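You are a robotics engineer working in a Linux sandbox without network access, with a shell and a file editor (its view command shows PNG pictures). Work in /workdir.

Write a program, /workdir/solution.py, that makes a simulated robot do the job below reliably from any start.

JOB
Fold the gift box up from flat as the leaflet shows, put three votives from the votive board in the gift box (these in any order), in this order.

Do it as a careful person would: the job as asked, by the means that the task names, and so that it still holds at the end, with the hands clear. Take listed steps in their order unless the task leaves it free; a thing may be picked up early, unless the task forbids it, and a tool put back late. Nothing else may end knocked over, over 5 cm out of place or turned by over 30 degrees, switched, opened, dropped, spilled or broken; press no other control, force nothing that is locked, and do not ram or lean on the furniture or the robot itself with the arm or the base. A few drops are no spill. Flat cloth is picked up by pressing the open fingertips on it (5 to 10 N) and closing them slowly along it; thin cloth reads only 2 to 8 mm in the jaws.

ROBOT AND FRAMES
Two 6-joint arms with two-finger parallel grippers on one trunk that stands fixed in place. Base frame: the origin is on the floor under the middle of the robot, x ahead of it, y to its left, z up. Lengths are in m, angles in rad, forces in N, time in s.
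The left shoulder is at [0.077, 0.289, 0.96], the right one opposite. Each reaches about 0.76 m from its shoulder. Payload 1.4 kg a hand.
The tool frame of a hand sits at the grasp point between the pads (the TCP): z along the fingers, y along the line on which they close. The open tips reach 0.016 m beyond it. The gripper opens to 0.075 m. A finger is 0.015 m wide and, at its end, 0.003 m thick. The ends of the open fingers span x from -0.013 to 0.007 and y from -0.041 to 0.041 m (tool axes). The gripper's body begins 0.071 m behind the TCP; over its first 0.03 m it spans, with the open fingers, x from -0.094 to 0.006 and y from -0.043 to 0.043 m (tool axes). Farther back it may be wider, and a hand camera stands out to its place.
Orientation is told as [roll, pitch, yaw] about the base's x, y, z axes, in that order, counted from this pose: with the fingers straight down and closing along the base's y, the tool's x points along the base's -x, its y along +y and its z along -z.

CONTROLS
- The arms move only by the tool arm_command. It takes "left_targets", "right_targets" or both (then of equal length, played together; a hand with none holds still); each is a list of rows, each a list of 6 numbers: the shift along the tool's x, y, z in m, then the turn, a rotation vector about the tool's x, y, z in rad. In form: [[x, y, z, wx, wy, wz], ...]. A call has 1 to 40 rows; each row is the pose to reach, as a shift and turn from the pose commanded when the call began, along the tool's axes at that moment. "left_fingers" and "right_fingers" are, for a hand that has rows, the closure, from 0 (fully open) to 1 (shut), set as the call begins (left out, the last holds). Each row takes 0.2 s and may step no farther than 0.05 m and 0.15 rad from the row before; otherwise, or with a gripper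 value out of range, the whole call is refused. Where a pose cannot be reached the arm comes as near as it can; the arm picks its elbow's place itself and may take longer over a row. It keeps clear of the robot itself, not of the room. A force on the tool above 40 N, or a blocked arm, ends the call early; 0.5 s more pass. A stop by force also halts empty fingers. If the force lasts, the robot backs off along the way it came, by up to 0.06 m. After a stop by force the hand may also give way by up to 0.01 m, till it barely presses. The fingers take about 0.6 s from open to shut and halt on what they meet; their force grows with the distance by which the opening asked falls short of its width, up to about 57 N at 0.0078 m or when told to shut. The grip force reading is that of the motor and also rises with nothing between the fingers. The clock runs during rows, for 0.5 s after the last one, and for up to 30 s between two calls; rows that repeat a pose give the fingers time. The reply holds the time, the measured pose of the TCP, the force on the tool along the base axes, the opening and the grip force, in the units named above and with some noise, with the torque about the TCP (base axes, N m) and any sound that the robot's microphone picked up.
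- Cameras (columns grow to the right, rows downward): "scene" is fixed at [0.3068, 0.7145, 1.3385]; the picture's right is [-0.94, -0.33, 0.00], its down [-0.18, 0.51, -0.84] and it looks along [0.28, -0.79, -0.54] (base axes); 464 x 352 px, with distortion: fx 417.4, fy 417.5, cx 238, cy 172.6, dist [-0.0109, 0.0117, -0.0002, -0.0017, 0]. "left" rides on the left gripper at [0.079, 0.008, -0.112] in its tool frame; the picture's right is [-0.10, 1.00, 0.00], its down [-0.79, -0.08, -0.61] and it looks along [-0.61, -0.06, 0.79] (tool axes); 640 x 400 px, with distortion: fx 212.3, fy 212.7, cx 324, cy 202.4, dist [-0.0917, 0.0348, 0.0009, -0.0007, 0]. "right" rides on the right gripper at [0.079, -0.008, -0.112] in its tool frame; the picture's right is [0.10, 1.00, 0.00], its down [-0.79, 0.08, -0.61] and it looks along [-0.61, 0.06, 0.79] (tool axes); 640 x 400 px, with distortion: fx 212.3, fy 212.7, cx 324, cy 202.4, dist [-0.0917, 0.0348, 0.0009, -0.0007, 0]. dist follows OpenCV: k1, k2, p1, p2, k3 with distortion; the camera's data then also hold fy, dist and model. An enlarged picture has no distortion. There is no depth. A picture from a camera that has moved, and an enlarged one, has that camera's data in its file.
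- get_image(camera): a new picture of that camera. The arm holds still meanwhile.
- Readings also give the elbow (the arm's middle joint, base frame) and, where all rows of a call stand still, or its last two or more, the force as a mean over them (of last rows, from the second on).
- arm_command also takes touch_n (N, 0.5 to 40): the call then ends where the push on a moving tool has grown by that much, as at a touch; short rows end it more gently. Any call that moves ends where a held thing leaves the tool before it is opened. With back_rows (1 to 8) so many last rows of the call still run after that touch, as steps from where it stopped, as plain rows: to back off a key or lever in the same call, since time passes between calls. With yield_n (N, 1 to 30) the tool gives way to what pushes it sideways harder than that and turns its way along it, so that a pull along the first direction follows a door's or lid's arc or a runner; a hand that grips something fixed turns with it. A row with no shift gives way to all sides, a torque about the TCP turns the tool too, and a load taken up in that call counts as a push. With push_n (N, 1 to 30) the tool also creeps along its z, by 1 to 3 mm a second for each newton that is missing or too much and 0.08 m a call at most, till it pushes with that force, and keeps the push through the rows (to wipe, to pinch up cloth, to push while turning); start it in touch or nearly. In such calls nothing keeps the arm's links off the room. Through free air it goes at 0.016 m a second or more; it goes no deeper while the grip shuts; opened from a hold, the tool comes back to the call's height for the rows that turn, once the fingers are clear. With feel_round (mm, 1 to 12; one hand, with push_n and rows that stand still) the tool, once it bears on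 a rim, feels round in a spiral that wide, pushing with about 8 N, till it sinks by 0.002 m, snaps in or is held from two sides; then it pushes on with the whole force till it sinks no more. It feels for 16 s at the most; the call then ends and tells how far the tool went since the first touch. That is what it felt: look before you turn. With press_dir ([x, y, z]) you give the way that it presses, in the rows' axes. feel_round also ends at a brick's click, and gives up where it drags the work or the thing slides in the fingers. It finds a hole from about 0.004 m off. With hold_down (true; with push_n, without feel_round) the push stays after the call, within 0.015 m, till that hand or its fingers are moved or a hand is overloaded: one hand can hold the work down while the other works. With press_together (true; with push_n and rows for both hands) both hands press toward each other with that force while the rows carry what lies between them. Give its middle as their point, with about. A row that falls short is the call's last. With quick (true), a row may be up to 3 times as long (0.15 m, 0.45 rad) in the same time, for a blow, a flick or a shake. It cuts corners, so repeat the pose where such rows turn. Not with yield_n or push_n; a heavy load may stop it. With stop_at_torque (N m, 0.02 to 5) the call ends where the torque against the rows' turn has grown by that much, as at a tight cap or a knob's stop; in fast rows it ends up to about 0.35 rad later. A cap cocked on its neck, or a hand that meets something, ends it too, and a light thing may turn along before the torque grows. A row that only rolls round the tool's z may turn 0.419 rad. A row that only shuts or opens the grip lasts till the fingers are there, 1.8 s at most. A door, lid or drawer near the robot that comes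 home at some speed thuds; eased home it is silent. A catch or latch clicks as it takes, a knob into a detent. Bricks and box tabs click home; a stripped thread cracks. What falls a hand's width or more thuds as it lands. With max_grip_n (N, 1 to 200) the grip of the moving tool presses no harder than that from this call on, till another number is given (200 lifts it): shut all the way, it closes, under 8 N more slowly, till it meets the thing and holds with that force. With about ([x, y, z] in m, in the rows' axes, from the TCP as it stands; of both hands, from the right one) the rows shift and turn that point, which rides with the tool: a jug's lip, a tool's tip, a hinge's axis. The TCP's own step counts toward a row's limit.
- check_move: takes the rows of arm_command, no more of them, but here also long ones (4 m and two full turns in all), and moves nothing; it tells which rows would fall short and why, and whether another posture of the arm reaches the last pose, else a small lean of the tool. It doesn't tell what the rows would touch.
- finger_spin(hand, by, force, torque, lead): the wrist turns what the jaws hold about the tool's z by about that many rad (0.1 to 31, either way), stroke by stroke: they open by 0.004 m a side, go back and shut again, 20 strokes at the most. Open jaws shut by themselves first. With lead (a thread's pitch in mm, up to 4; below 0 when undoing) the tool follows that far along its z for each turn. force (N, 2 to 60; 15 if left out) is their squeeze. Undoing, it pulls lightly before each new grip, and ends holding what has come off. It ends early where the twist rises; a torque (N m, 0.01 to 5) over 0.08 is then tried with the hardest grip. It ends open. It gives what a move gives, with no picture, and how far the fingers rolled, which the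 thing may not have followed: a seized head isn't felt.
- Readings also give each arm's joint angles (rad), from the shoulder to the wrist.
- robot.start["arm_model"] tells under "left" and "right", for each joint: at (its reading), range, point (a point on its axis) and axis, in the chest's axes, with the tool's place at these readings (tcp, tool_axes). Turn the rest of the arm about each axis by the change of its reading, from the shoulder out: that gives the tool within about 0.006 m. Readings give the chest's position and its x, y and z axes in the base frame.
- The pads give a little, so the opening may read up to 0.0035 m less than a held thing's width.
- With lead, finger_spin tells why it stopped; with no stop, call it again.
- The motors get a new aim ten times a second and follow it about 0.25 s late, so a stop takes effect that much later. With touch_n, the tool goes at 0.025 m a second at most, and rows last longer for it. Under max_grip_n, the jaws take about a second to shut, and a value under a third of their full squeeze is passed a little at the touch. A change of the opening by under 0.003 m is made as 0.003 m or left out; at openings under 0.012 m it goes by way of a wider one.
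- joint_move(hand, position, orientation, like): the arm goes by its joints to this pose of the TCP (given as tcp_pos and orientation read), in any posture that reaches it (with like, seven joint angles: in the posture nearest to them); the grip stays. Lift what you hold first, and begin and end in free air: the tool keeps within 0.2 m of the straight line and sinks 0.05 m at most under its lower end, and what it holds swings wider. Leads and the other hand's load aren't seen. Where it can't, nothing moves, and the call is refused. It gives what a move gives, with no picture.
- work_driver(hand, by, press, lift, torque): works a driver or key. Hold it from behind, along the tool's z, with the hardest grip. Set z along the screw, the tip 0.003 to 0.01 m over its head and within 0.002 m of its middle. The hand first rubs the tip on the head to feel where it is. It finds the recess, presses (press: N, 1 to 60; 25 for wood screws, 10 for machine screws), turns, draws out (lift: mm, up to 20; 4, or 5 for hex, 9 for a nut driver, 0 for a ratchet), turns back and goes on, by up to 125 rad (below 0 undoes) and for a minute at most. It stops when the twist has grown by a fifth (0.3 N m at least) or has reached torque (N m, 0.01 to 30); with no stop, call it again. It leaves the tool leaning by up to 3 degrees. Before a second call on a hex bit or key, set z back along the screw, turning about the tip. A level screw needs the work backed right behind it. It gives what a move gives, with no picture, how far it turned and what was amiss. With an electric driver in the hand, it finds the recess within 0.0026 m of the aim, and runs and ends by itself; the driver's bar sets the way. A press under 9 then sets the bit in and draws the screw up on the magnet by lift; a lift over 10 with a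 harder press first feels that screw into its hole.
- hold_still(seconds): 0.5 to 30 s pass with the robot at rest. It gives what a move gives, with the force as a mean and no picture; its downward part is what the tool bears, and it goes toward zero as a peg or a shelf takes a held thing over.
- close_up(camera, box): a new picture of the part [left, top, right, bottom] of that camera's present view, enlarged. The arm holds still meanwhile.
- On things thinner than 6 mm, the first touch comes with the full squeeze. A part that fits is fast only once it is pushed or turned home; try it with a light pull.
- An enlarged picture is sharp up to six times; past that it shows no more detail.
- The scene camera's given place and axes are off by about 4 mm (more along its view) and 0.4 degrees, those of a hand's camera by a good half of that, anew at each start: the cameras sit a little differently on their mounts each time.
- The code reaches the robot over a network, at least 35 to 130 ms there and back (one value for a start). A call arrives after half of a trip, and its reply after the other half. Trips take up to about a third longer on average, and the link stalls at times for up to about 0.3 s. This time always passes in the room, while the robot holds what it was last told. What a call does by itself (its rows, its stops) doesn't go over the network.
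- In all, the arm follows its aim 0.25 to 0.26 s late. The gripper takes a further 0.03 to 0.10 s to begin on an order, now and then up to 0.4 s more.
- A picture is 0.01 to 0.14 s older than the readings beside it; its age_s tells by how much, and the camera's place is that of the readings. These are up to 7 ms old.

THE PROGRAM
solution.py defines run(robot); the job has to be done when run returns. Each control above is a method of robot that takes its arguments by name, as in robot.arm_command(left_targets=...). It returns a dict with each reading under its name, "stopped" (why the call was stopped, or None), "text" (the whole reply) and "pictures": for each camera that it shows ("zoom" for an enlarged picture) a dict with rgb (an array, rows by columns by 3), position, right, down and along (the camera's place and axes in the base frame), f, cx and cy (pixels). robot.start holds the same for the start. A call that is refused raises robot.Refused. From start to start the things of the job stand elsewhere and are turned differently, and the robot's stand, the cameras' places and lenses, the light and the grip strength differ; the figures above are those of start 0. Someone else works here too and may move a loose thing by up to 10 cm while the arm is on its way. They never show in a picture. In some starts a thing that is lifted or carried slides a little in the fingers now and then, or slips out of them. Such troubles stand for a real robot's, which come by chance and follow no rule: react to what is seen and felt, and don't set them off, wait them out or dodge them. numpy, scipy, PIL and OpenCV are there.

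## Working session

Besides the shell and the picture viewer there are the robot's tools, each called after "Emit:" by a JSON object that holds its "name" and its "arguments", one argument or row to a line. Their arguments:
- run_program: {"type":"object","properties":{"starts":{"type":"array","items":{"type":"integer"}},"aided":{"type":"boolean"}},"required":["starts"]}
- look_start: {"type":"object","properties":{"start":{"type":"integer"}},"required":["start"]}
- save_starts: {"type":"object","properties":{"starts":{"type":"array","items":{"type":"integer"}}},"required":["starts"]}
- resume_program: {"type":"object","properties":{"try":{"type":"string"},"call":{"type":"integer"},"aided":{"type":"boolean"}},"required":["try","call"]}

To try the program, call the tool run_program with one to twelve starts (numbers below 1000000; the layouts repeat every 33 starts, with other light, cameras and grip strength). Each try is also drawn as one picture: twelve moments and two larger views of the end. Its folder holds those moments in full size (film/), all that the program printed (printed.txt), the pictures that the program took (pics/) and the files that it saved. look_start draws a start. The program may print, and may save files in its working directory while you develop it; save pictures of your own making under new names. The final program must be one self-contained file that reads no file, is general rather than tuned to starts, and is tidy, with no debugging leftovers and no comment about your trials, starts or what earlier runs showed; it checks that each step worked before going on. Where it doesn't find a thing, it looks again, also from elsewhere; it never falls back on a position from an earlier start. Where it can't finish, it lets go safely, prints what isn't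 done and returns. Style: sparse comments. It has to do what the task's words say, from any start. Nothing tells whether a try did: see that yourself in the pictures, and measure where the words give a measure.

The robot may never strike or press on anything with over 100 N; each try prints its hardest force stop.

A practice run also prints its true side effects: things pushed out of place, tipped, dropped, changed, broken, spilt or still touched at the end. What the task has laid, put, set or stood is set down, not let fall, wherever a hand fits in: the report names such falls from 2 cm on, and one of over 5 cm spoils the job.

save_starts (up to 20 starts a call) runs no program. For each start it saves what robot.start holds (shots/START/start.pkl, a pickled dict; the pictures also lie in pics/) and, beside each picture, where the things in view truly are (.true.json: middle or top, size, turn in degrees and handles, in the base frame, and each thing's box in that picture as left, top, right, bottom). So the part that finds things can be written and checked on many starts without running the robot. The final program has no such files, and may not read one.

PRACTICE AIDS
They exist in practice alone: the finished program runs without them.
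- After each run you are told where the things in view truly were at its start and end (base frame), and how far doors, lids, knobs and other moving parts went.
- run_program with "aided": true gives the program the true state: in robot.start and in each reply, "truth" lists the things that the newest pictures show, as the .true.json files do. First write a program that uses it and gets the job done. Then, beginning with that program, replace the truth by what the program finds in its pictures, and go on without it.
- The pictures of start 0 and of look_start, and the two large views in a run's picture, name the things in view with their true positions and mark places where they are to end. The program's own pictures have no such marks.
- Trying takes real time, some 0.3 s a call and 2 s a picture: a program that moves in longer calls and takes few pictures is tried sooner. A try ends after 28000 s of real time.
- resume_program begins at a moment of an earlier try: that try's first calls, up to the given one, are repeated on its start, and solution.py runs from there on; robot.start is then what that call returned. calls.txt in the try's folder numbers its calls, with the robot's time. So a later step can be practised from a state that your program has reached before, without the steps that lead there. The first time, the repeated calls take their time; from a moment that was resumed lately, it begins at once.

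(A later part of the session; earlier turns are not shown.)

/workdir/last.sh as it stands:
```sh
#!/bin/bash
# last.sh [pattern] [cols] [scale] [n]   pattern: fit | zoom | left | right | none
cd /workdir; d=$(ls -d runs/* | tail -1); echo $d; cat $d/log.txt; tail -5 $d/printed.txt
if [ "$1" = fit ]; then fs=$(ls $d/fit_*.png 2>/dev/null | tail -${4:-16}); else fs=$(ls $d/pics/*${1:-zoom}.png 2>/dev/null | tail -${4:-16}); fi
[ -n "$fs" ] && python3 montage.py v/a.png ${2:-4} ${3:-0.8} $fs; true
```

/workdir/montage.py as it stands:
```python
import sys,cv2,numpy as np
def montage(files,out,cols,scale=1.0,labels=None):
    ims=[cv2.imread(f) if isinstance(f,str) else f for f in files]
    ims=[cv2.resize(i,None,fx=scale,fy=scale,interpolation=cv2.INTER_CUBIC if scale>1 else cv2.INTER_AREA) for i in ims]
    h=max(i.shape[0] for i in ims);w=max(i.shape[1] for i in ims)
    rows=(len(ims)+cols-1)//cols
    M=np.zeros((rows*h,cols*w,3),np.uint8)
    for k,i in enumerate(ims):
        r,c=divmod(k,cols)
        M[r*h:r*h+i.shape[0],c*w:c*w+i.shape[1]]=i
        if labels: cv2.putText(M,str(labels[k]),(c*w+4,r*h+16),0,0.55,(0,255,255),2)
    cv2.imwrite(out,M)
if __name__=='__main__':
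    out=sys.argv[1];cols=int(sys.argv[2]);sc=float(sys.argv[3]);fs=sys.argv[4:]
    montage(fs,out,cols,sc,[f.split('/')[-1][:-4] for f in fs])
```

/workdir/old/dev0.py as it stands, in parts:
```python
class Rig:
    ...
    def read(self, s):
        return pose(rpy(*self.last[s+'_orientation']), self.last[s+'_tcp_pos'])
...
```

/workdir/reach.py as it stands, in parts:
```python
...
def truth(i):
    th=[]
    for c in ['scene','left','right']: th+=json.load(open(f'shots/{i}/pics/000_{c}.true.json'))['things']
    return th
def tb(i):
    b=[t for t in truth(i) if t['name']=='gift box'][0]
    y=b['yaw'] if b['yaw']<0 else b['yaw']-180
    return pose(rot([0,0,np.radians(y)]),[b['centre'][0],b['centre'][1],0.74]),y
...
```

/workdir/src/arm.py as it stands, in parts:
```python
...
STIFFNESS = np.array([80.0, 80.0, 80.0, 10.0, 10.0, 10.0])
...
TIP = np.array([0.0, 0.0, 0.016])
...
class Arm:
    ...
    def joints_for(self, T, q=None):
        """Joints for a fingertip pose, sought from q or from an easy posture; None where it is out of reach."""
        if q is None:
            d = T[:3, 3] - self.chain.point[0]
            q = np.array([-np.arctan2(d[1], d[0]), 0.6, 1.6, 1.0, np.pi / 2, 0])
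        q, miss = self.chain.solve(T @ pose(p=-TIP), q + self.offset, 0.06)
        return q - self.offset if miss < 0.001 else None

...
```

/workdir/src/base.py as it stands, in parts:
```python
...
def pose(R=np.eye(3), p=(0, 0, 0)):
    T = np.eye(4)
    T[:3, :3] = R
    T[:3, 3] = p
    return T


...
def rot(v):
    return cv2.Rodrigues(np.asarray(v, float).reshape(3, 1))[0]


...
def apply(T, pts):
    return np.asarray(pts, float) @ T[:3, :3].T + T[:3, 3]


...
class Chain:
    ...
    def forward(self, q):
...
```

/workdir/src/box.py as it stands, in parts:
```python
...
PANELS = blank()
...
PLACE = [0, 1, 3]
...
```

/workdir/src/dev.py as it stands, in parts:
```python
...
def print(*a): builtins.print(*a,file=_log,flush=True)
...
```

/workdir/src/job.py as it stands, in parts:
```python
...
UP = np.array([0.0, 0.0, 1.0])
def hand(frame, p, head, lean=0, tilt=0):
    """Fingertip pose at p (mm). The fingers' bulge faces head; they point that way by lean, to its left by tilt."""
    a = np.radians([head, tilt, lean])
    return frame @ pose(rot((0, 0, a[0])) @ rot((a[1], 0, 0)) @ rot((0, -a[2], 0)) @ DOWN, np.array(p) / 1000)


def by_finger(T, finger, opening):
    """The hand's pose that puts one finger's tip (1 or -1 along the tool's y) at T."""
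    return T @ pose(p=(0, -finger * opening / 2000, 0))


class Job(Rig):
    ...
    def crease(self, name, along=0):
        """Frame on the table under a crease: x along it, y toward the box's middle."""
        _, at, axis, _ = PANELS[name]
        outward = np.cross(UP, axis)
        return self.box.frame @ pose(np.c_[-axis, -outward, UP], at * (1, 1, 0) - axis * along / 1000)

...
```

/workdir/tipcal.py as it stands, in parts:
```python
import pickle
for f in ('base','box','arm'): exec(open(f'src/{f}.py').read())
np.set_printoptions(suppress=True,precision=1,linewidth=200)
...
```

Emit:
{"name": "resume_program", "arguments": {
  "try": "069_start12",
  "call": 378,
  "aided": true
}}

```text
start 12: the program ran to its end; ended at 553 s after 14 calls; force stops 0; side effects: fair box front is still touched; picture: runs/070_start12/film.png
truly, at the start (base frame, m): gift box middle [0.442, 0.194, 0.741], turned -88.0 degrees; votive middle [0.404, -0.104, 0.769], turned -88.0 degrees; gift box inside top [0.446, 0.194, 0.743], turned -88.0 degrees; votive middle [0.578, -0.098, 0.769], turned -88.0 degrees; votive middle [0.491, -0.101, 0.769], turned -88.0 degrees; gift box front wall middle [0.359, 0.191, 0.741], turned to -0.0 degrees (shut 90.0, open 0.0); gift box right front ear middle [0.365, 0.066, 0.741], turned to -0.0 degrees (shut 90.0, open 0.0); gift box left front ear middle [0.355, 0.315, 0.741], turned to -0.0 degrees (shut 90.0, open 0.0); gift box right outer wall middle [0.447, 0.064, 0.741], turned to 0.0 degrees (shut 90.0, open 0.0); gift box right wall top middle [0.449, 0.034, 0.741], turned to -0.0 degrees (shut 90.0, open 0.0); gift box left outer wall middle [0.436, 0.324, 0.741], turned to 0.0 degrees (shut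 90.0, open 0.0); gift box right inner wall middle [0.45, 0.005, 0.741], turned to -0.0 degrees (shut 90.0, open 0.0); gift box left wall top middle [0.435, 0.354, 0.741], turned to -0.0 degrees (shut 90.0, open 0.0); gift box back wall middle [0.525, 0.198, 0.741], turned to -0.0 degrees (shut 90.0, open 0.0); gift box left inner wall middle [0.434, 0.383, 0.741], turned to -0.0 degrees (shut 90.0, open 0.0); gift box right back ear middle [0.529, 0.073, 0.741], turned to -0.0 degrees (shut 90.0, open 0.0)
truly, at the end (base frame, m): gift box middle [0.384, 0.181, 0.742], turned -96.0 degrees; votive middle [0.404, -0.104, 0.769], turned -88.0 degrees; gift box inside top [0.388, 0.18, 0.743], turned -96.0 degrees; votive middle [0.578, -0.098, 0.769], turned -88.0 degrees; votive middle [0.491, -0.101, 0.769], turned -88.0 degrees; gift box left wall top middle [0.395, 0.28, 0.795], turned to 87.8 degrees (shut 90.0, open 0.0); gift box front wall middle [0.328, 0.187, 0.768], turned to 89.8 degrees (shut 90.0, open 0.0); gift box right front ear middle [0.3, 0.069, 0.767], turned to -33.8 degrees (shut 90.0, open 0.0); gift box left inner wall middle [0.395, 0.277, 0.769], turned to 91.4 degrees (shut 90.0, open 0.0); gift box left outer wall middle [0.395, 0.284, 0.768], turned to 89.5 degrees (shut 90.0, open 0.0); gift box left front ear middle [0.363, 0.284, 0.767], turned to 89.5 degrees (shut 90.0, open 0.0); gift box left back ear middle [0.427, 0.277, 0.768], turned to 89.5 degrees (shut 90.0, open 0.0); gift box right outer wall middle [0.369, 0.052, 0.742], turned to 0.8 degrees (shut 90.0, open 0.0); gift box right wall top middle [0.366, 0.022, 0.742], turned to 0.0 degrees (shut 90.0, open 0.0); gift box back wall middle [0.441, 0.174, 0.768], turned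 to 88.2 degrees (shut 90.0, open 0.0); gift box right back ear middle [0.443, 0.054, 0.766], turned to -37.9 degrees (shut 90.0, open 0.0)
truly, parts that move: gift box front wall turns from 90 (shut) to 0 (open) degrees: -0 at the start, -0 to 91 on the way, 89.8 at the end; gift box right front ear turns from 90 (shut) to 0 (open) degrees: -0 at the start, -33.8 to -0 on the way, -33.8 at the end; gift box left front ear turns from 90 (shut) to 0 (open) degrees: -0 at the start, -0 to 100.5 on the way, 89.5 at the end; gift box right outer wall turns from 90 (shut) to 0 (open) degrees: 0 at the start, 0 to 0.8 on the way, 0.8 at the end; gift box right wall top turns from 90 (shut) to 0 (open) degrees: -0 at the start, -0 to -0 on the way, 0 at the end; gift box left outer wall turns from 90 (shut) to 0 (open) degrees: 0 at the start, 0 to 90.8 on the way, 89.5 at the end; gift box right inner wall turns from 90 (shut) to 0 (open) degrees: -0 at the start, -0 to -0 on the way, -0 at the end; gift box left wall top turns from 90 (shut) to 0 (open) degrees: -0 at the start, -0 to 98.4 on the way, 87.8 at the end
```

```bash
cd /workdir && ./last.sh zoom 2 1 2
```

```text
runs/070_start12
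['stopped', 'text', 'time', 'left_tcp_pos', 'left_orientation', 'left_wrist_force', 'left_moment', 'left_opening', 'left_grip_force', 'left_joint angles', 'left_elbow', 'right_tcp_pos', 'right_orientation', 'right_wrist_force', 'right_moment', 'right_opening', 'right_grip_force', 'right_joint angles', 'right_elbow', 'chest position', 'chest axes', 'stops so far', '2.60 times; it has an f, cx and cy of its own', 'truth', 'pictures', 'arm_model']
2.60 times; it has an f, cx and cy of its own
loose: +[-109.8 -19.6 17.2] -[-80.3 -19.7 17.1] al 0.2 w 29.5 N 0 F [0 0 0] bw=86 fw=90 lbe=90 lfe=90 liw=102 low=90 lwt=77 box 0.384 0.181 -96
up: +[-111.0 -16.6 81.0] -[-81.5 -16.7 81.0] al 0.1 w 29.5 N 0 F [ 0  0 -1] bw=86 fw=90 lbe=90 lfe=90 liw=102 low=90 lwt=77 box 0.384 0.181 -96
[0.3794 0.2855 0.838 ] [0.38414596 0.28843861 0.84446753]
time: 540.5
left_tcp_pos: [0.3776, 0.285, 0.8384]
left_orientation: [0.002, 0.056, -0.085]
left_wrist_force: [-0.7, 1.0, -0.4]
left_moment: [0.0, 0.01, 0.0]
left_opening: 0.0295
left_grip_force: 0.1
left_joint angles: [0.054, 0.515, 0.0, 1.765, 0.918, 1.574, -0.031]
left_elbow: [0.2101, 0.292, 1.19]
right_tcp_pos: [0.313, 0.1368, 0.767]
right_orientation: [0.054, -0.564, 1.421]
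right_wrist_force: [0.7, 0.7, 19.8]
right_moment: [0.19, 0.04, -0.07]
right_opening: 0.0022
right_grip_force: 53.5
right_joint angles: [0.986, 0.838, 0.0, 1.566, 0.237, 1.293, -0.379]
right_elbow: [0.1791, -0.12, 1.1369]
chest position: [-0.0003, -0.0001, 0.9601]
chest axes: [[1.0, 0.0, 0.0002], [0.0, 1.0, 0.0001], [-0.0002, -0.0001, 1.0]]
stops so far: 2, the hardest at 48 N
[-0.0018 -0.0005  0.0004]
over: +[-94.9 13.7 75.6] -[-95.2 -15.8 75.7] al -0.2 w 29.5 N 0 F [ 0  0 -3] bw=86 fw=90 lbe=90 lfe=90 liw=101 low=90 lwt=78 box 0.384 0.181 -96
touch: +[-94.7 15.1 57.4] -[-94.7 -14.4 57.4] al 0.1 w 29.5 N 0 F [-1  0  2] bw=86 fw=90 lbe=90 lfe=90 liw=100 low=90 lwt=79 box 0.384 0.181 -96
  TEXT heard: click, click
p8: +[-93.8 15.0 55.4] -[-93.7 -14.5 55.4] al -0.0 w 29.5 N 0 F [0 0 9] bw=88 fw=90 lbe=90 lfe=90 liw=97 low=90 lwt=82 box 0.384 0.181 -96
p15: +[-93.0 14.4 54.4] -[-92.9 -15.1 54.5] al -0.1 w 29.5 N 0 F [ 0  0 17] bw=88 fw=90 lbe=90 lfe=90 liw=93 low=90 lwt=88 box 0.384 0.181 -96
p22: +[-93.5 11.5 52.6] -[-93.4 -18.0 52.9] al -0.5 w 29.5 N 0 F [ 1 -1 24] bw=88 fw=90 lbe=90 lfe=90 liw=92 low=90 lwt=88 box 0.384 0.181 -96
p28: +[-93.2 9.3 48.8] -[-93.1 -20.2 49.4] al -1.2 w 29.5 N 0 F [ 1  0 29] bw=88 fw=90 lbe=90 lfe=90 liw=91 low=90 lwt=89 box 0.384 0.181 -96
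time: 551.5
left_tcp_pos: [0.3891, 0.284, 0.8051]
left_orientation: [-0.063, 0.005, -1.651]
left_wrist_force: [0.2, -0.6, 29.4]
left_moment: [-0.11, -0.27, -0.05]
left_opening: 0.0295
left_grip_force: 0.0
left_joint angles: [0.182, 0.483, 0.0, 1.96, 0.761, 1.571, -1.47]
left_elbow: [0.2001, 0.2739, 1.1941]
right_tcp_pos: [0.3136, 0.1373, 0.7671]
right_orientation: [0.049, -0.565, 1.423]
right_wrist_force: [0.6, 1.0, 17.6]
right_moment: [-0.02, 0.09, -0.05]
right_opening: 0.0022
right_grip_force: 53.1
right_joint angles: [0.988, 0.838, 0.0, 1.566, 0.234, 1.297, -0.379]
right_elbow: [0.1791, -0.12, 1.1369]
left joints allow a turn about the tool's z of: [0.524, -3.665]
right joints allow a turn about the tool's z of: [2.443, -1.571]
chest position: [-0.0006, -0.0003, 0.9601]
chest axes: [[1.0, 0.0, 0.0006], [0.0, 1.0, 0.0003], [-0.0006, -0.0003, 1.0]]
stops so far: 2, the hardest at 48 N
off: +[-95.0 12.3 86.4] -[-94.9 -17.2 86.5] al -0.3 w 29.5 N 0 F [ 0  0 -1] bw=88 fw=90 lbe=90 lfe=90 liw=91 low=90 lwt=88 box 0.384 0.181 -96
CHECK end1 call 392
```

```bash
cd /workdir
cat reach.py; cat lay2.py | head -60; cat tools.py | head -40
```

```text
from tools import *
st=pickle.load(open('shots/0/start.pkl','rb'))
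ch={s:Chain(st['arm_model'][s],np.array(st['chest position'])) for s in SIDES}
q0={s:np.array(st[s+'_joint angles'])[ch[s].keep] for s in SIDES}
def hand(B,p,head,lean=0,side=0):
    R=rot([0,0,np.radians(head)])@rot([np.radians(side),0,0])@rot([0,-np.radians(lean),0])@DOWN
    return B@pose(R,np.array(p)/1000)
def truth(i):
    th=[]
    for c in ['scene','left','right']: th+=json.load(open(f'shots/{i}/pics/000_{c}.true.json'))['things']
    return th
def tb(i):
    b=[t for t in truth(i) if t['name']=='gift box'][0]
    y=b['yaw'] if b['yaw']<0 else b['yaw']-180
    return pose(rot([0,0,np.radians(y)]),[b['centre'][0],b['centre'][1],0.74]),y
def ok(s,T,q=None):
    q,e=ch[s].solve(T@pose(p=(0,0,-.016)),q0[s] if q is None else q,0.08)
    return e<5e-4 and q[2]<np.radians(135),q
if __name__=='__main__':
  print(np.degrees(ch['left'].range).round())
  for i in range(33):
    B,y=tb(i);out=[]
    for lean in (0,10,20,30):
        best=(-9,0)
        for u in (-85,-40,0,40,85):
            q=None;m=-9
            for al in range(3,-43,-5):
                o,q=ok('left',hand(B,(u,-42,3),0,lean,al)@pose(p=(0,-.033,0)),q)
                if not o: break
                m=-al
            if m>best[0]: best=(m,u)
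        out.append(best)
    print(i,B[:2,3].round(2),y,out)
from reach import *
for i in range(33):
    th={}
    for t in truth(i): th.setdefault(t['name'],[]); (th[t['name']].append(t) if not any(np.allclose(t.get('centre',t.get('top')),s.get('centre',s.get('top'))) for s in th[t['name']]) else 0)
    if i==0:
        for k,v in th.items():
            if not k.startswith('gift box '): print(k,{a:b for a,b in v[0].items() if a not in('name','box')})
    B,y=tb(i);c=B[:2,3]
    f=lambda n:' '.join(f"({t['centre'][0]:.2f},{t['centre'][1]:.2f},{t['yaw']:.0f})" for t in th.get(n,[]))
    print(i,c.round(2),y,'mail',f('mailing box'),'board',f('votive board'),len(th.get('votive',[])),[k for k in th if not k.startswith(('gift box','votive','mailing'))])
import json,sys,glob,cv2,numpy as np,pickle
sys.path.insert(0,'/workdir/src')
from base import *
np.set_printoptions(suppress=True,linewidth=200)
def load(f):
    d=json.load(open(f[:-4]+'.json'));d['rgb']=cv2.imread(f)[:,:,::-1];return Cam(d)
def rect(cam,B,z,ur,vr,res,T=None):
    U,V=np.meshgrid(np.arange(ur[0],ur[1],res),np.arange(vr[1],vr[0],-res))
    px=cam.project(apply(B,np.stack([U,V,U*0+z],-1)),T).astype(np.float32)
    return cv2.remap(cam.rgb,px[...,0],px[...,1],cv2.INTER_CUBIC)[:,:,::-1].copy()
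```

```bash
cd /workdir && cat > lay3.py <<'EOF'
from reach import *
src=''.join(open(f'src/{f}.py').read() for f in('base','box','arm'));exec(src)
def rectpts(t):
    s=t['size'];a=np.radians(t['yaw']);c=np.array(t['centre'][:2])
    P=np.array([(i*s[0]/2,j*s[1]/2) for i,j in((1,1),(1,-1),(-1,-1),(-1,1))])@np.array([[np.cos(a),np.sin(a)],[-np.sin(a),np.cos(a)]])+c
    return P
def things(i,n): 
    out=[]
    for t in truth(i):
        if t['name']==n and not any(np.allclose(t['centre'],s['centre']) for s in out): out.append(t)
    return out
OUT=np.vstack([o for _,_,_,o in PANELS.values()])
if __name__=='__main__':
  print(things(0,'mailing box'),things(0,'votive board'),set(t['name'] for t in truth(0) if not t['name'].startswith('gift')))
  ims=[]
  for i in range(33):
    B,y=tb(i);P=apply(B,OUT)[:,:2]
    im=np.full((260,420,3),255,np.uint8);f=lambda p:np.round(np.c_[(0.75-p[:,1])*330,(0.95-p[:,0])*330]).astype(np.int32)
    for _,_,_,o in PANELS.values(): cv2.polylines(im,[f(apply(B,o))],True,(128,128,0))
    for n,c in(('mailing box',(0,100,200)),('votive board',(0,0,0)),('leaflet',(200,200,200))):
        for t in things(i,n)[:1]: cv2.polylines(im,[f(rectpts(t))],True,c)
    for t in things(i,'votive'): cv2.circle(im,tuple(f(np.array([t['centre']]))[0].tolist()),8,(128,0,128))
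    for s in(.3,-.3): cv2.circle(im,tuple(f(np.array([[.06,s]]))[0].tolist()),int(.465*330),(200,255,200))
    cv2.putText(im,f'{i} {B[0,3]:.2f} {B[1,3]:.2f} {y:.0f}',(5,20),0,.6,(0,0,255),2);ims.append(cv2.copyMakeBorder(im[:230,20:400],0,1,0,1,cv2.BORDER_CONSTANT))
  ims+=[ims[0]*0]*2
  cv2.imwrite('v/a.png',np.vstack([np.hstack(ims[k:k+5]) for k in range(0,35,5)]))
EOF
python3 lay3.py
```

```text
[] [{'name': 'votive board', 'centre': [0.611, -0.204, 0.743], 'size': [0.09, 0.26, 0.006], 'yaw': -80.0, 'tilt': 0, 'foot_top_z': [0.74, 0.746], 'box': [195, 151, 294, 177]}] {'votive board', 'votive'}
```

View /workdir/v/a.png

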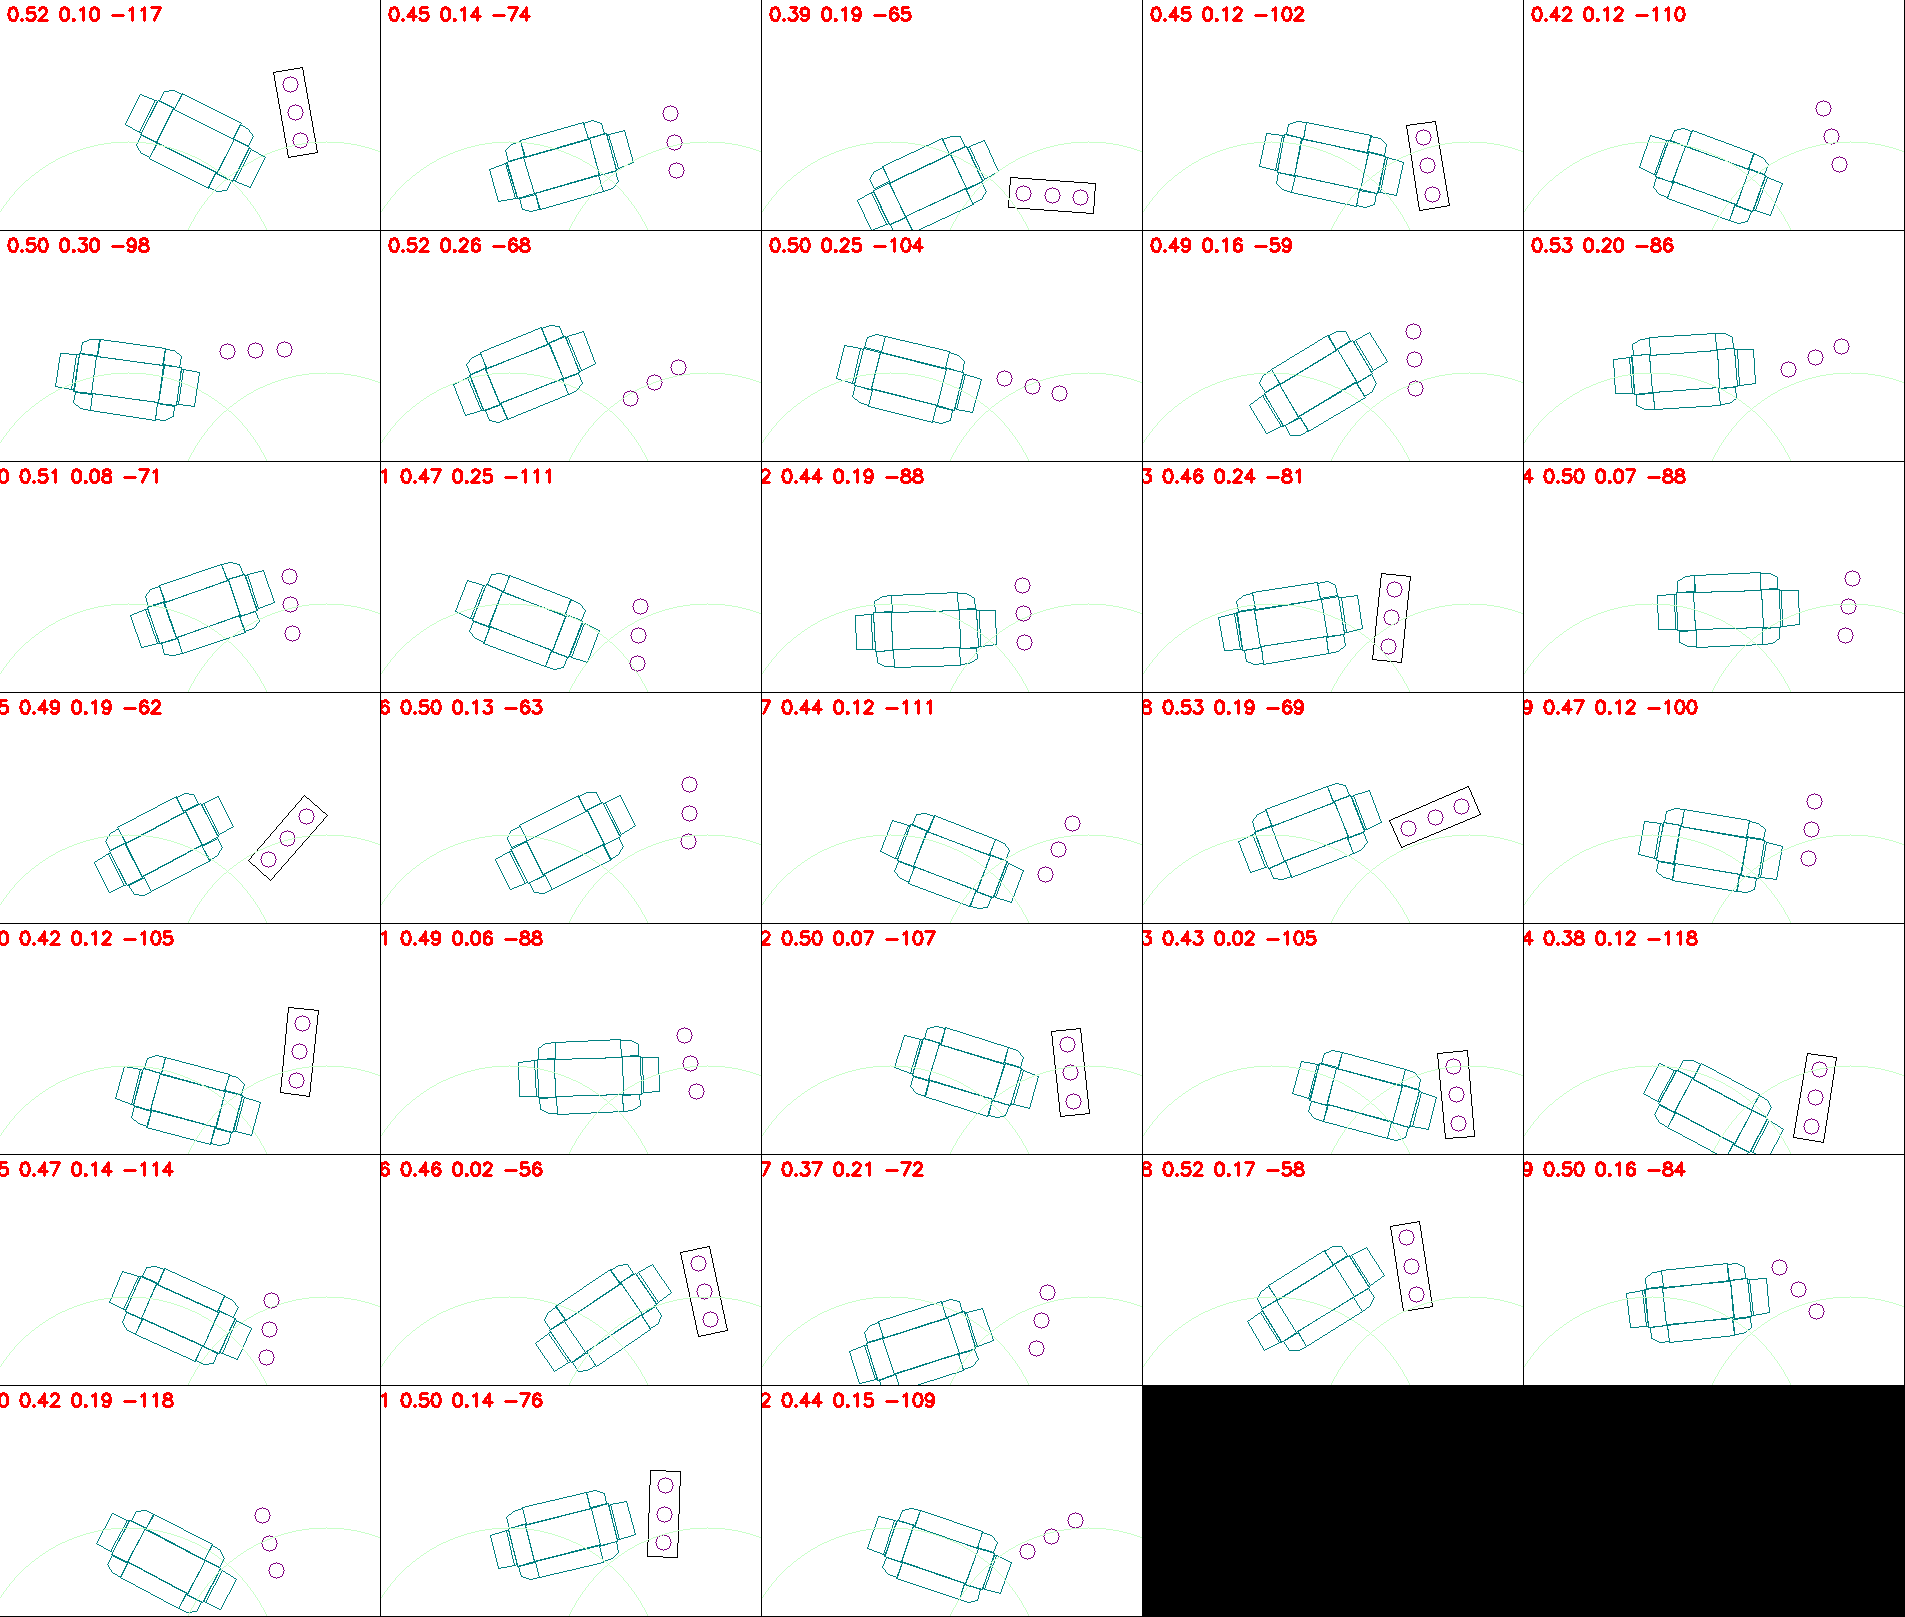

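```bash
cd /workdir && cat > plan.py <<'EOF'
from lay3 import *
exec(''.join(open(f'src/{f}.py').read() for f in('base','box','arm','job')))
class Rb:
    start=st
g=Job(Rb());box=g.box;box.x[2]=.742
LA,RA=g.arms[L],g.arms[R]
def share(arm,T,force,at=(0,0,0)):
    q=arm.joints_for(T)
    if q is None or q[2]<0.5: return 0
    Tt,axes,points=arm.chain.forward(q)
    give=np.cross(axes,apply(Tt,TIP+np.array(at))-points)@force/STIFFNESS
    return min(0.125/np.linalg.norm(give@np.cross(axes,Tt[:3,3]-points)),0.43/np.linalg.norm(give@axes))
def stroke_share(s,along,lean,roll):
    name=('wall',s);inner=-s;K=g.crease(name,along);out=[]
    for t in(3,-roll-3):
        T=by_finger(hand(K,(0,16,3),90-90*inner,lean,inner*t),inner,68)
        out.append(share(LA,T,K[:3,1]*3.5-UP*28,(0,inner*.6*.068,0)))
    return min(out)
def best(s,roll=27):
    return max((round(stroke_share(s,-s*u,lean,roll),2),u,lean) for u in(-85,-65,-40,0,40) for lean in(-6,3,10,18))
if __name__=='__main__':
    for i in range(33):
        B,y=tb(i);box.x[PLACE]=B[0,3],B[1,3],np.radians(y);edge=apply(B,OUT)[:,0].min()
        s=f'{i} {B[0,3]:.2f} {B[1,3]:.2f} {y:.0f} e{edge:.2f} front {best(-1)}'
        if best(-1)[0]<1: s+=f' r22 {best(-1,22)}'
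        for yaw in(-62,-50):
            box.x[PLACE]=max(edge+.075,.37),B[1,3],np.radians(yaw);s+=f' | back{yaw} {best(1)}'
        print(s)
EOF
python3 plan.py
```

```text
0 0.52 0.10 -117 e0.37 front (0, 40, 18) r22 (0, 40, 18) | back-62 (np.float64(1.08), -85, -6) | back-50 (np.float64(1.25), -85, -6)
1 0.45 0.14 -74 e0.31 front (np.float64(1.48), -65, 10) | back-62 (np.float64(1.28), -85, -6) | back-50 (np.float64(1.54), -85, -6)
2 0.39 0.19 -65 e0.24 front (np.float64(1.73), -40, 10) | back-62 (np.float64(1.26), -65, -6) | back-50 (np.float64(1.5), -65, -6)
3 0.45 0.12 -102 e0.32 front (np.float64(1.28), 0, 18) | back-62 (np.float64(1.25), -85, -6) | back-50 (np.float64(1.48), -85, -6)
4 0.42 0.12 -110 e0.28 front (np.float64(1.36), 40, 18) | back-62 (np.float64(1.38), -85, -6) | back-50 (np.float64(1.63), -85, -6)
5 0.50 0.30 -98 e0.38 front (np.float64(1.25), 0, 3) | back-62 (np.float64(0.83), 40, -6) | back-50 (np.float64(0.95), -40, -6)
6 0.52 0.26 -68 e0.37 front (np.float64(1.31), -85, 18) | back-62 (np.float64(0.9), 0, -6) | back-50 (np.float64(1.06), -85, -6)
7 0.50 0.25 -104 e0.37 front (np.float64(1.19), 0, -6) | back-62 (np.float64(0.92), -40, -6) | back-50 (np.float64(1.09), -85, -6)
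8 0.49 0.16 -59 e0.33 front (np.float64(1.52), -85, 10) | back-62 (np.float64(1.16), -85, -6) | back-50 (np.float64(1.4), -85, -6)
9 0.53 0.20 -86 e0.41 front (0, 40, 18) r22 (np.float64(1.32), -85, 10) | back-62 (np.float64(0.88), -85, -6) | back-50 (np.float64(1.04), -85, -6)
10 0.51 0.08 -71 e0.36 front (np.float64(1.31), -85, 10) | back-62 (np.float64(1.11), -85, -6) | back-50 (np.float64(1.28), -85, -6)
11 0.47 0.25 -111 e0.32 front (np.float64(1.31), 0, 3) | back-62 (np.float64(1.04), 0, -6) | back-50 (np.float64(1.24), -85, -6)
12 0.44 0.19 -88 e0.33 front (np.float64(1.42), 0, 18) | back-62 (np.float64(1.12), -65, -6) | back-50 (np.float64(1.36), -85, -6)
13 0.46 0.24 -81 e0.34 front (np.float64(1.39), 0, 18) | back-62 (np.float64(1.01), -40, -6) | back-50 (np.float64(1.2), -85, -6)
14 0.50 0.07 -88 e0.39 front (np.float64(1.18), -85, 18) | back-62 (np.float64(1.02), -85, -6) | back-50 (np.float64(1.17), -85, -6)
15 0.49 0.19 -62 e0.34 front (np.float64(1.45), -85, 10) | back-62 (np.float64(1.08), -65, -6) | back-50 (np.float64(1.31), -85, -6)
16 0.50 0.13 -63 e0.35 front (np.float64(1.44), -85, 10) | back-62 (np.float64(1.15), -85, -6) | back-50 (np.float64(1.36), -85, -6)
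17 0.44 0.12 -111 e0.30 front (np.float64(1.28), 40, 18) | back-62 (np.float64(1.38), -85, -6) | back-50 (np.float64(1.62), -85, -6)
18 0.53 0.19 -69 e0.39 front (np.float64(1.26), -85, 10) | back-62 (np.float64(0.96), -85, -6) | back-50 (np.float64(1.14), -85, -6)
19 0.47 0.12 -100 e0.35 front (np.float64(1.26), -40, 18) | back-62 (np.float64(1.15), -85, -6) | back-50 (np.float64(1.36), -85, -6)
20 0.42 0.12 -105 e0.28 front (np.float64(1.39), 40, 18) | back-62 (np.float64(1.38), -85, -6) | back-50 (np.float64(1.64), -85, -6)
21 0.49 0.06 -88 e0.38 front (np.float64(1.24), -85, 10) | back-62 (np.float64(1.07), -85, -6) | back-50 (np.float64(1.22), -85, -6)
22 0.50 0.07 -107 e0.36 front (0, 40, 18) r22 (0, 40, 18) | back-62 (np.float64(1.11), -85, -6) | back-50 (np.float64(1.27), -85, -6)
23 0.43 0.02 -105 e0.30 front (np.float64(1.26), -65, 18) | back-62 (np.float64(1.36), -85, -6) | back-50 (np.float64(1.49), -85, 3)
24 0.38 0.12 -118 e0.23 front (np.float64(1.4), 40, 18) | back-62 (np.float64(1.39), -85, -6) | back-50 (np.float64(1.64), -85, -6)
25 0.47 0.14 -114 e0.32 front (np.float64(1.26), 40, 18) | back-62 (np.float64(1.25), -85, -6) | back-50 (np.float64(1.5), -85, -6)
26 0.46 0.02 -56 e0.30 front (np.float64(1.46), -85, 10) | back-62 (np.float64(1.35), -85, -6) | back-50 (np.float64(1.49), -85, 3)
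27 0.37 0.21 -72 e0.23 front (np.float64(1.67), -40, 18) | back-62 (np.float64(1.21), -40, -6) | back-50 (np.float64(1.44), -65, -6)
28 0.52 0.17 -58 e0.36 front (np.float64(1.42), -85, 10) | back-62 (np.float64(1.06), -85, -6) | back-50 (np.float64(1.27), -85, -6)
29 0.50 0.16 -84 e0.38 front (np.float64(1.27), -65, 18) | back-62 (np.float64(0.99), -85, -6) | back-50 (np.float64(1.17), -85, -6)
30 0.42 0.19 -118 e0.27 front (np.float64(1.39), -40, 3) | back-62 (np.float64(1.26), -65, -6) | back-50 (np.float64(1.51), -65, -6)
31 0.50 0.14 -76 e0.37 front (np.float64(1.31), -85, 10) | back-62 (np.float64(1.07), -85, -6) | back-50 (np.float64(1.27), -85, -6)
32 0.44 0.15 -109 e0.30 front (np.float64(1.32), 40, 18) | back-62 (np.float64(1.33), -85, -6) | back-50 (np.float64(1.58), -85, -6)
```

```bash
cd /workdir && cat > plan2.py <<'EOF'
from plan import *
def ear_pose(B,s,deg,z=14,gap=0,e=-1):
    c,n=np.cos(np.radians(deg)),np.sin(np.radians(deg));out,on=np.array([e*c,-s*n]),np.array([-e*n,-s*c])
    T=hand(np.eye(4),np.r_[np.array([e*99.8,s*56.5])+40*out-(4+gap)*on,z],180)
    return B@pose(rot(np.cross(np.r_[on,0],UP)*.28)@T[:3,:3],T[:3,3])
def marg(arm,poses):
    m=999
    for T in poses:
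        q=arm.joints_for(T)
        if q is None: return -1
        m=min(m,np.degrees(q[2]))
    return int(m)
def check():
    B=box.frame;K=g.crease(('outer',-1),15)
    at=lambda r,z,gam,w:by_finger(hand(K,(0,-r,z),180,0,-gam),-1,w)
    ears=marg(LA,[ear_pose(B,s,d,z,gp) for s in(-1,1) for d,z,gp in((-40,70,16),(-40,14,16),(45,14,0),(165,14,0))])
    flap=marg(LA,[at(126,60,30,0),at(98,5,30,0),at(55,72,30,0),at(3,76,30,44),at(-22,19,0,23)])
    r=[marg(RA,[hand(B,(u,-57,z),180,lean) for z in(90,18,58)]) for u,lean in((45,25),(45,33),(60,42),(75,50))]
    return ears,flap,r
seen=set()
for i in range(33):
    B,y=tb(i);edge=apply(B,OUT)[:,0].min();x=max(edge+.075,.37)
    if i not in(0,2,5,6,7,9,11,12,13,14,18,21,23,26,27,30): continue
    s=f'{i} x{x:.2f} y{B[1,3]:.2f}'
    for yaw in(-80,-90,-100,-110):
        box.x[PLACE]=x,B[1,3],np.radians(yaw);s+=f' | {yaw} %d %d %s'%check()
    print(s)
EOF
python3 plan2.py
```

```text
0 x0.45 y0.10 | -80 -1 93 [75, 83, 92, 98] | -90 -1 81 [79, 89, 101, 110] | -100 -1 54 [82, 93, 107, 118] | -110 -1 -1 [82, 94, 110, 123]
2 x0.37 y0.19 | -80 79 106 [70, 82, 95, 105] | -90 69 90 [73, 85, 101, 113] | -100 60 72 [73, 87, 104, 117] | -110 51 -1 [71, 85, 104, 118]
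5 x0.45 y0.30 | -80 -1 46 [-1, -1, -1, 46] | -90 -1 -1 [-1, -1, 29, 61] | -100 -1 -1 [-1, -1, 40, 68] | -110 -1 -1 [-1, -1, 40, 69]
6 x0.45 y0.26 | -80 -1 68 [-1, -1, 50, 67] | -90 -1 -1 [-1, 19, 61, 79] | -100 -1 -1 [-1, 30, 66, 85] | -110 -1 -1 [-1, 27, 67, 87]
7 x0.44 y0.25 | -80 -1 72 [-1, 13, 56, 72] | -90 -1 46 [-1, 36, 66, 83] | -100 -1 -1 [-1, 41, 71, 89] | -110 -1 -1 [-1, 40, 72, 91]
9 x0.48 y0.20 | -80 -1 69 [-1, 16, 53, 67] | -90 -1 -1 [-1, 40, 66, 81] | -100 -1 -1 [-1, 46, 73, 89] | -110 -1 -1 [-1, 48, 76, 93]
11 x0.40 y0.25 | -80 62 85 [17, 51, 72, 85] | -90 52 65 [29, 56, 79, 94] | -100 40 -1 [28, 58, 82, 98] | -110 -1 -1 [13, 56, 82, 98]
12 x0.40 y0.19 | -80 63 96 [57, 70, 85, 96] | -90 51 78 [61, 75, 92, 105] | -100 40 55 [62, 77, 96, 110] | -110 -1 -1 [60, 77, 97, 111]
13 x0.41 y0.24 | -80 55 82 [-1, 46, 69, 82] | -90 42 61 [18, 53, 76, 91] | -100 -1 -1 [19, 55, 80, 96] | -110 -1 -1 [-1, 54, 80, 97]
14 x0.47 y0.07 | -80 -1 84 [75, 82, 90, 95] | -90 -1 77 [80, 89, 100, 108] | -100 -1 46 [83, 94, 107, 117] | -110 -1 -1 [84, 96, 111, 123]
18 x0.46 y0.19 | -80 -1 82 [32, 52, 69, 80] | -90 -1 56 [41, 60, 79, 92] | -100 -1 -1 [44, 64, 85, 99] | -110 -1 -1 [43, 65, 87, 103]
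21 x0.45 y0.06 | -80 -1 88 [83, 89, 96, 101] | -90 -1 81 [87, 95, 106, 113] | -100 -1 58 [90, 100, 112, 122] | -110 -1 -1 [91, 102, 116, 128]
23 x0.37 y0.02 | -80 -1 106 [111, 116, 122, 125] | -90 -1 101 [114, 121, 130, 136] | -100 -1 94 [116, 124, 135, 144] | -110 -1 72 [116, 125, 138, 149]
26 x0.37 y0.02 | -80 -1 105 [111, 116, 122, 125] | -90 -1 100 [114, 121, 130, 136] | -100 -1 94 [116, 124, 135, 144] | -110 -1 72 [116, 125, 138, 149]
27 x0.37 y0.21 | -80 78 101 [62, 75, 90, 101] | -90 69 85 [65, 79, 96, 109] | -100 61 67 [64, 80, 98, 112] | -110 53 -1 [62, 78, 98, 113]
30 x0.37 y0.19 | -80 79 106 [71, 82, 95, 106] | -90 69 90 [73, 86, 101, 113] | -100 60 72 [73, 87, 104, 117] | -110 51 -1 [71, 86, 104, 118]
```

```bash
cd /workdir && python3 montage.py v/a.png 4 1.0 $(for i in 0 2 5 6 10 13 17 23 24 26 28 29; do echo shots/$i/pics/000_scene.png; done); python3 montage.py v/b.png 3 0.8 $(for i in 0 2 5 6 10 13 17 23 28; do echo shots/$i/pics/000_right.png; done)
```

```text
(no output)
```

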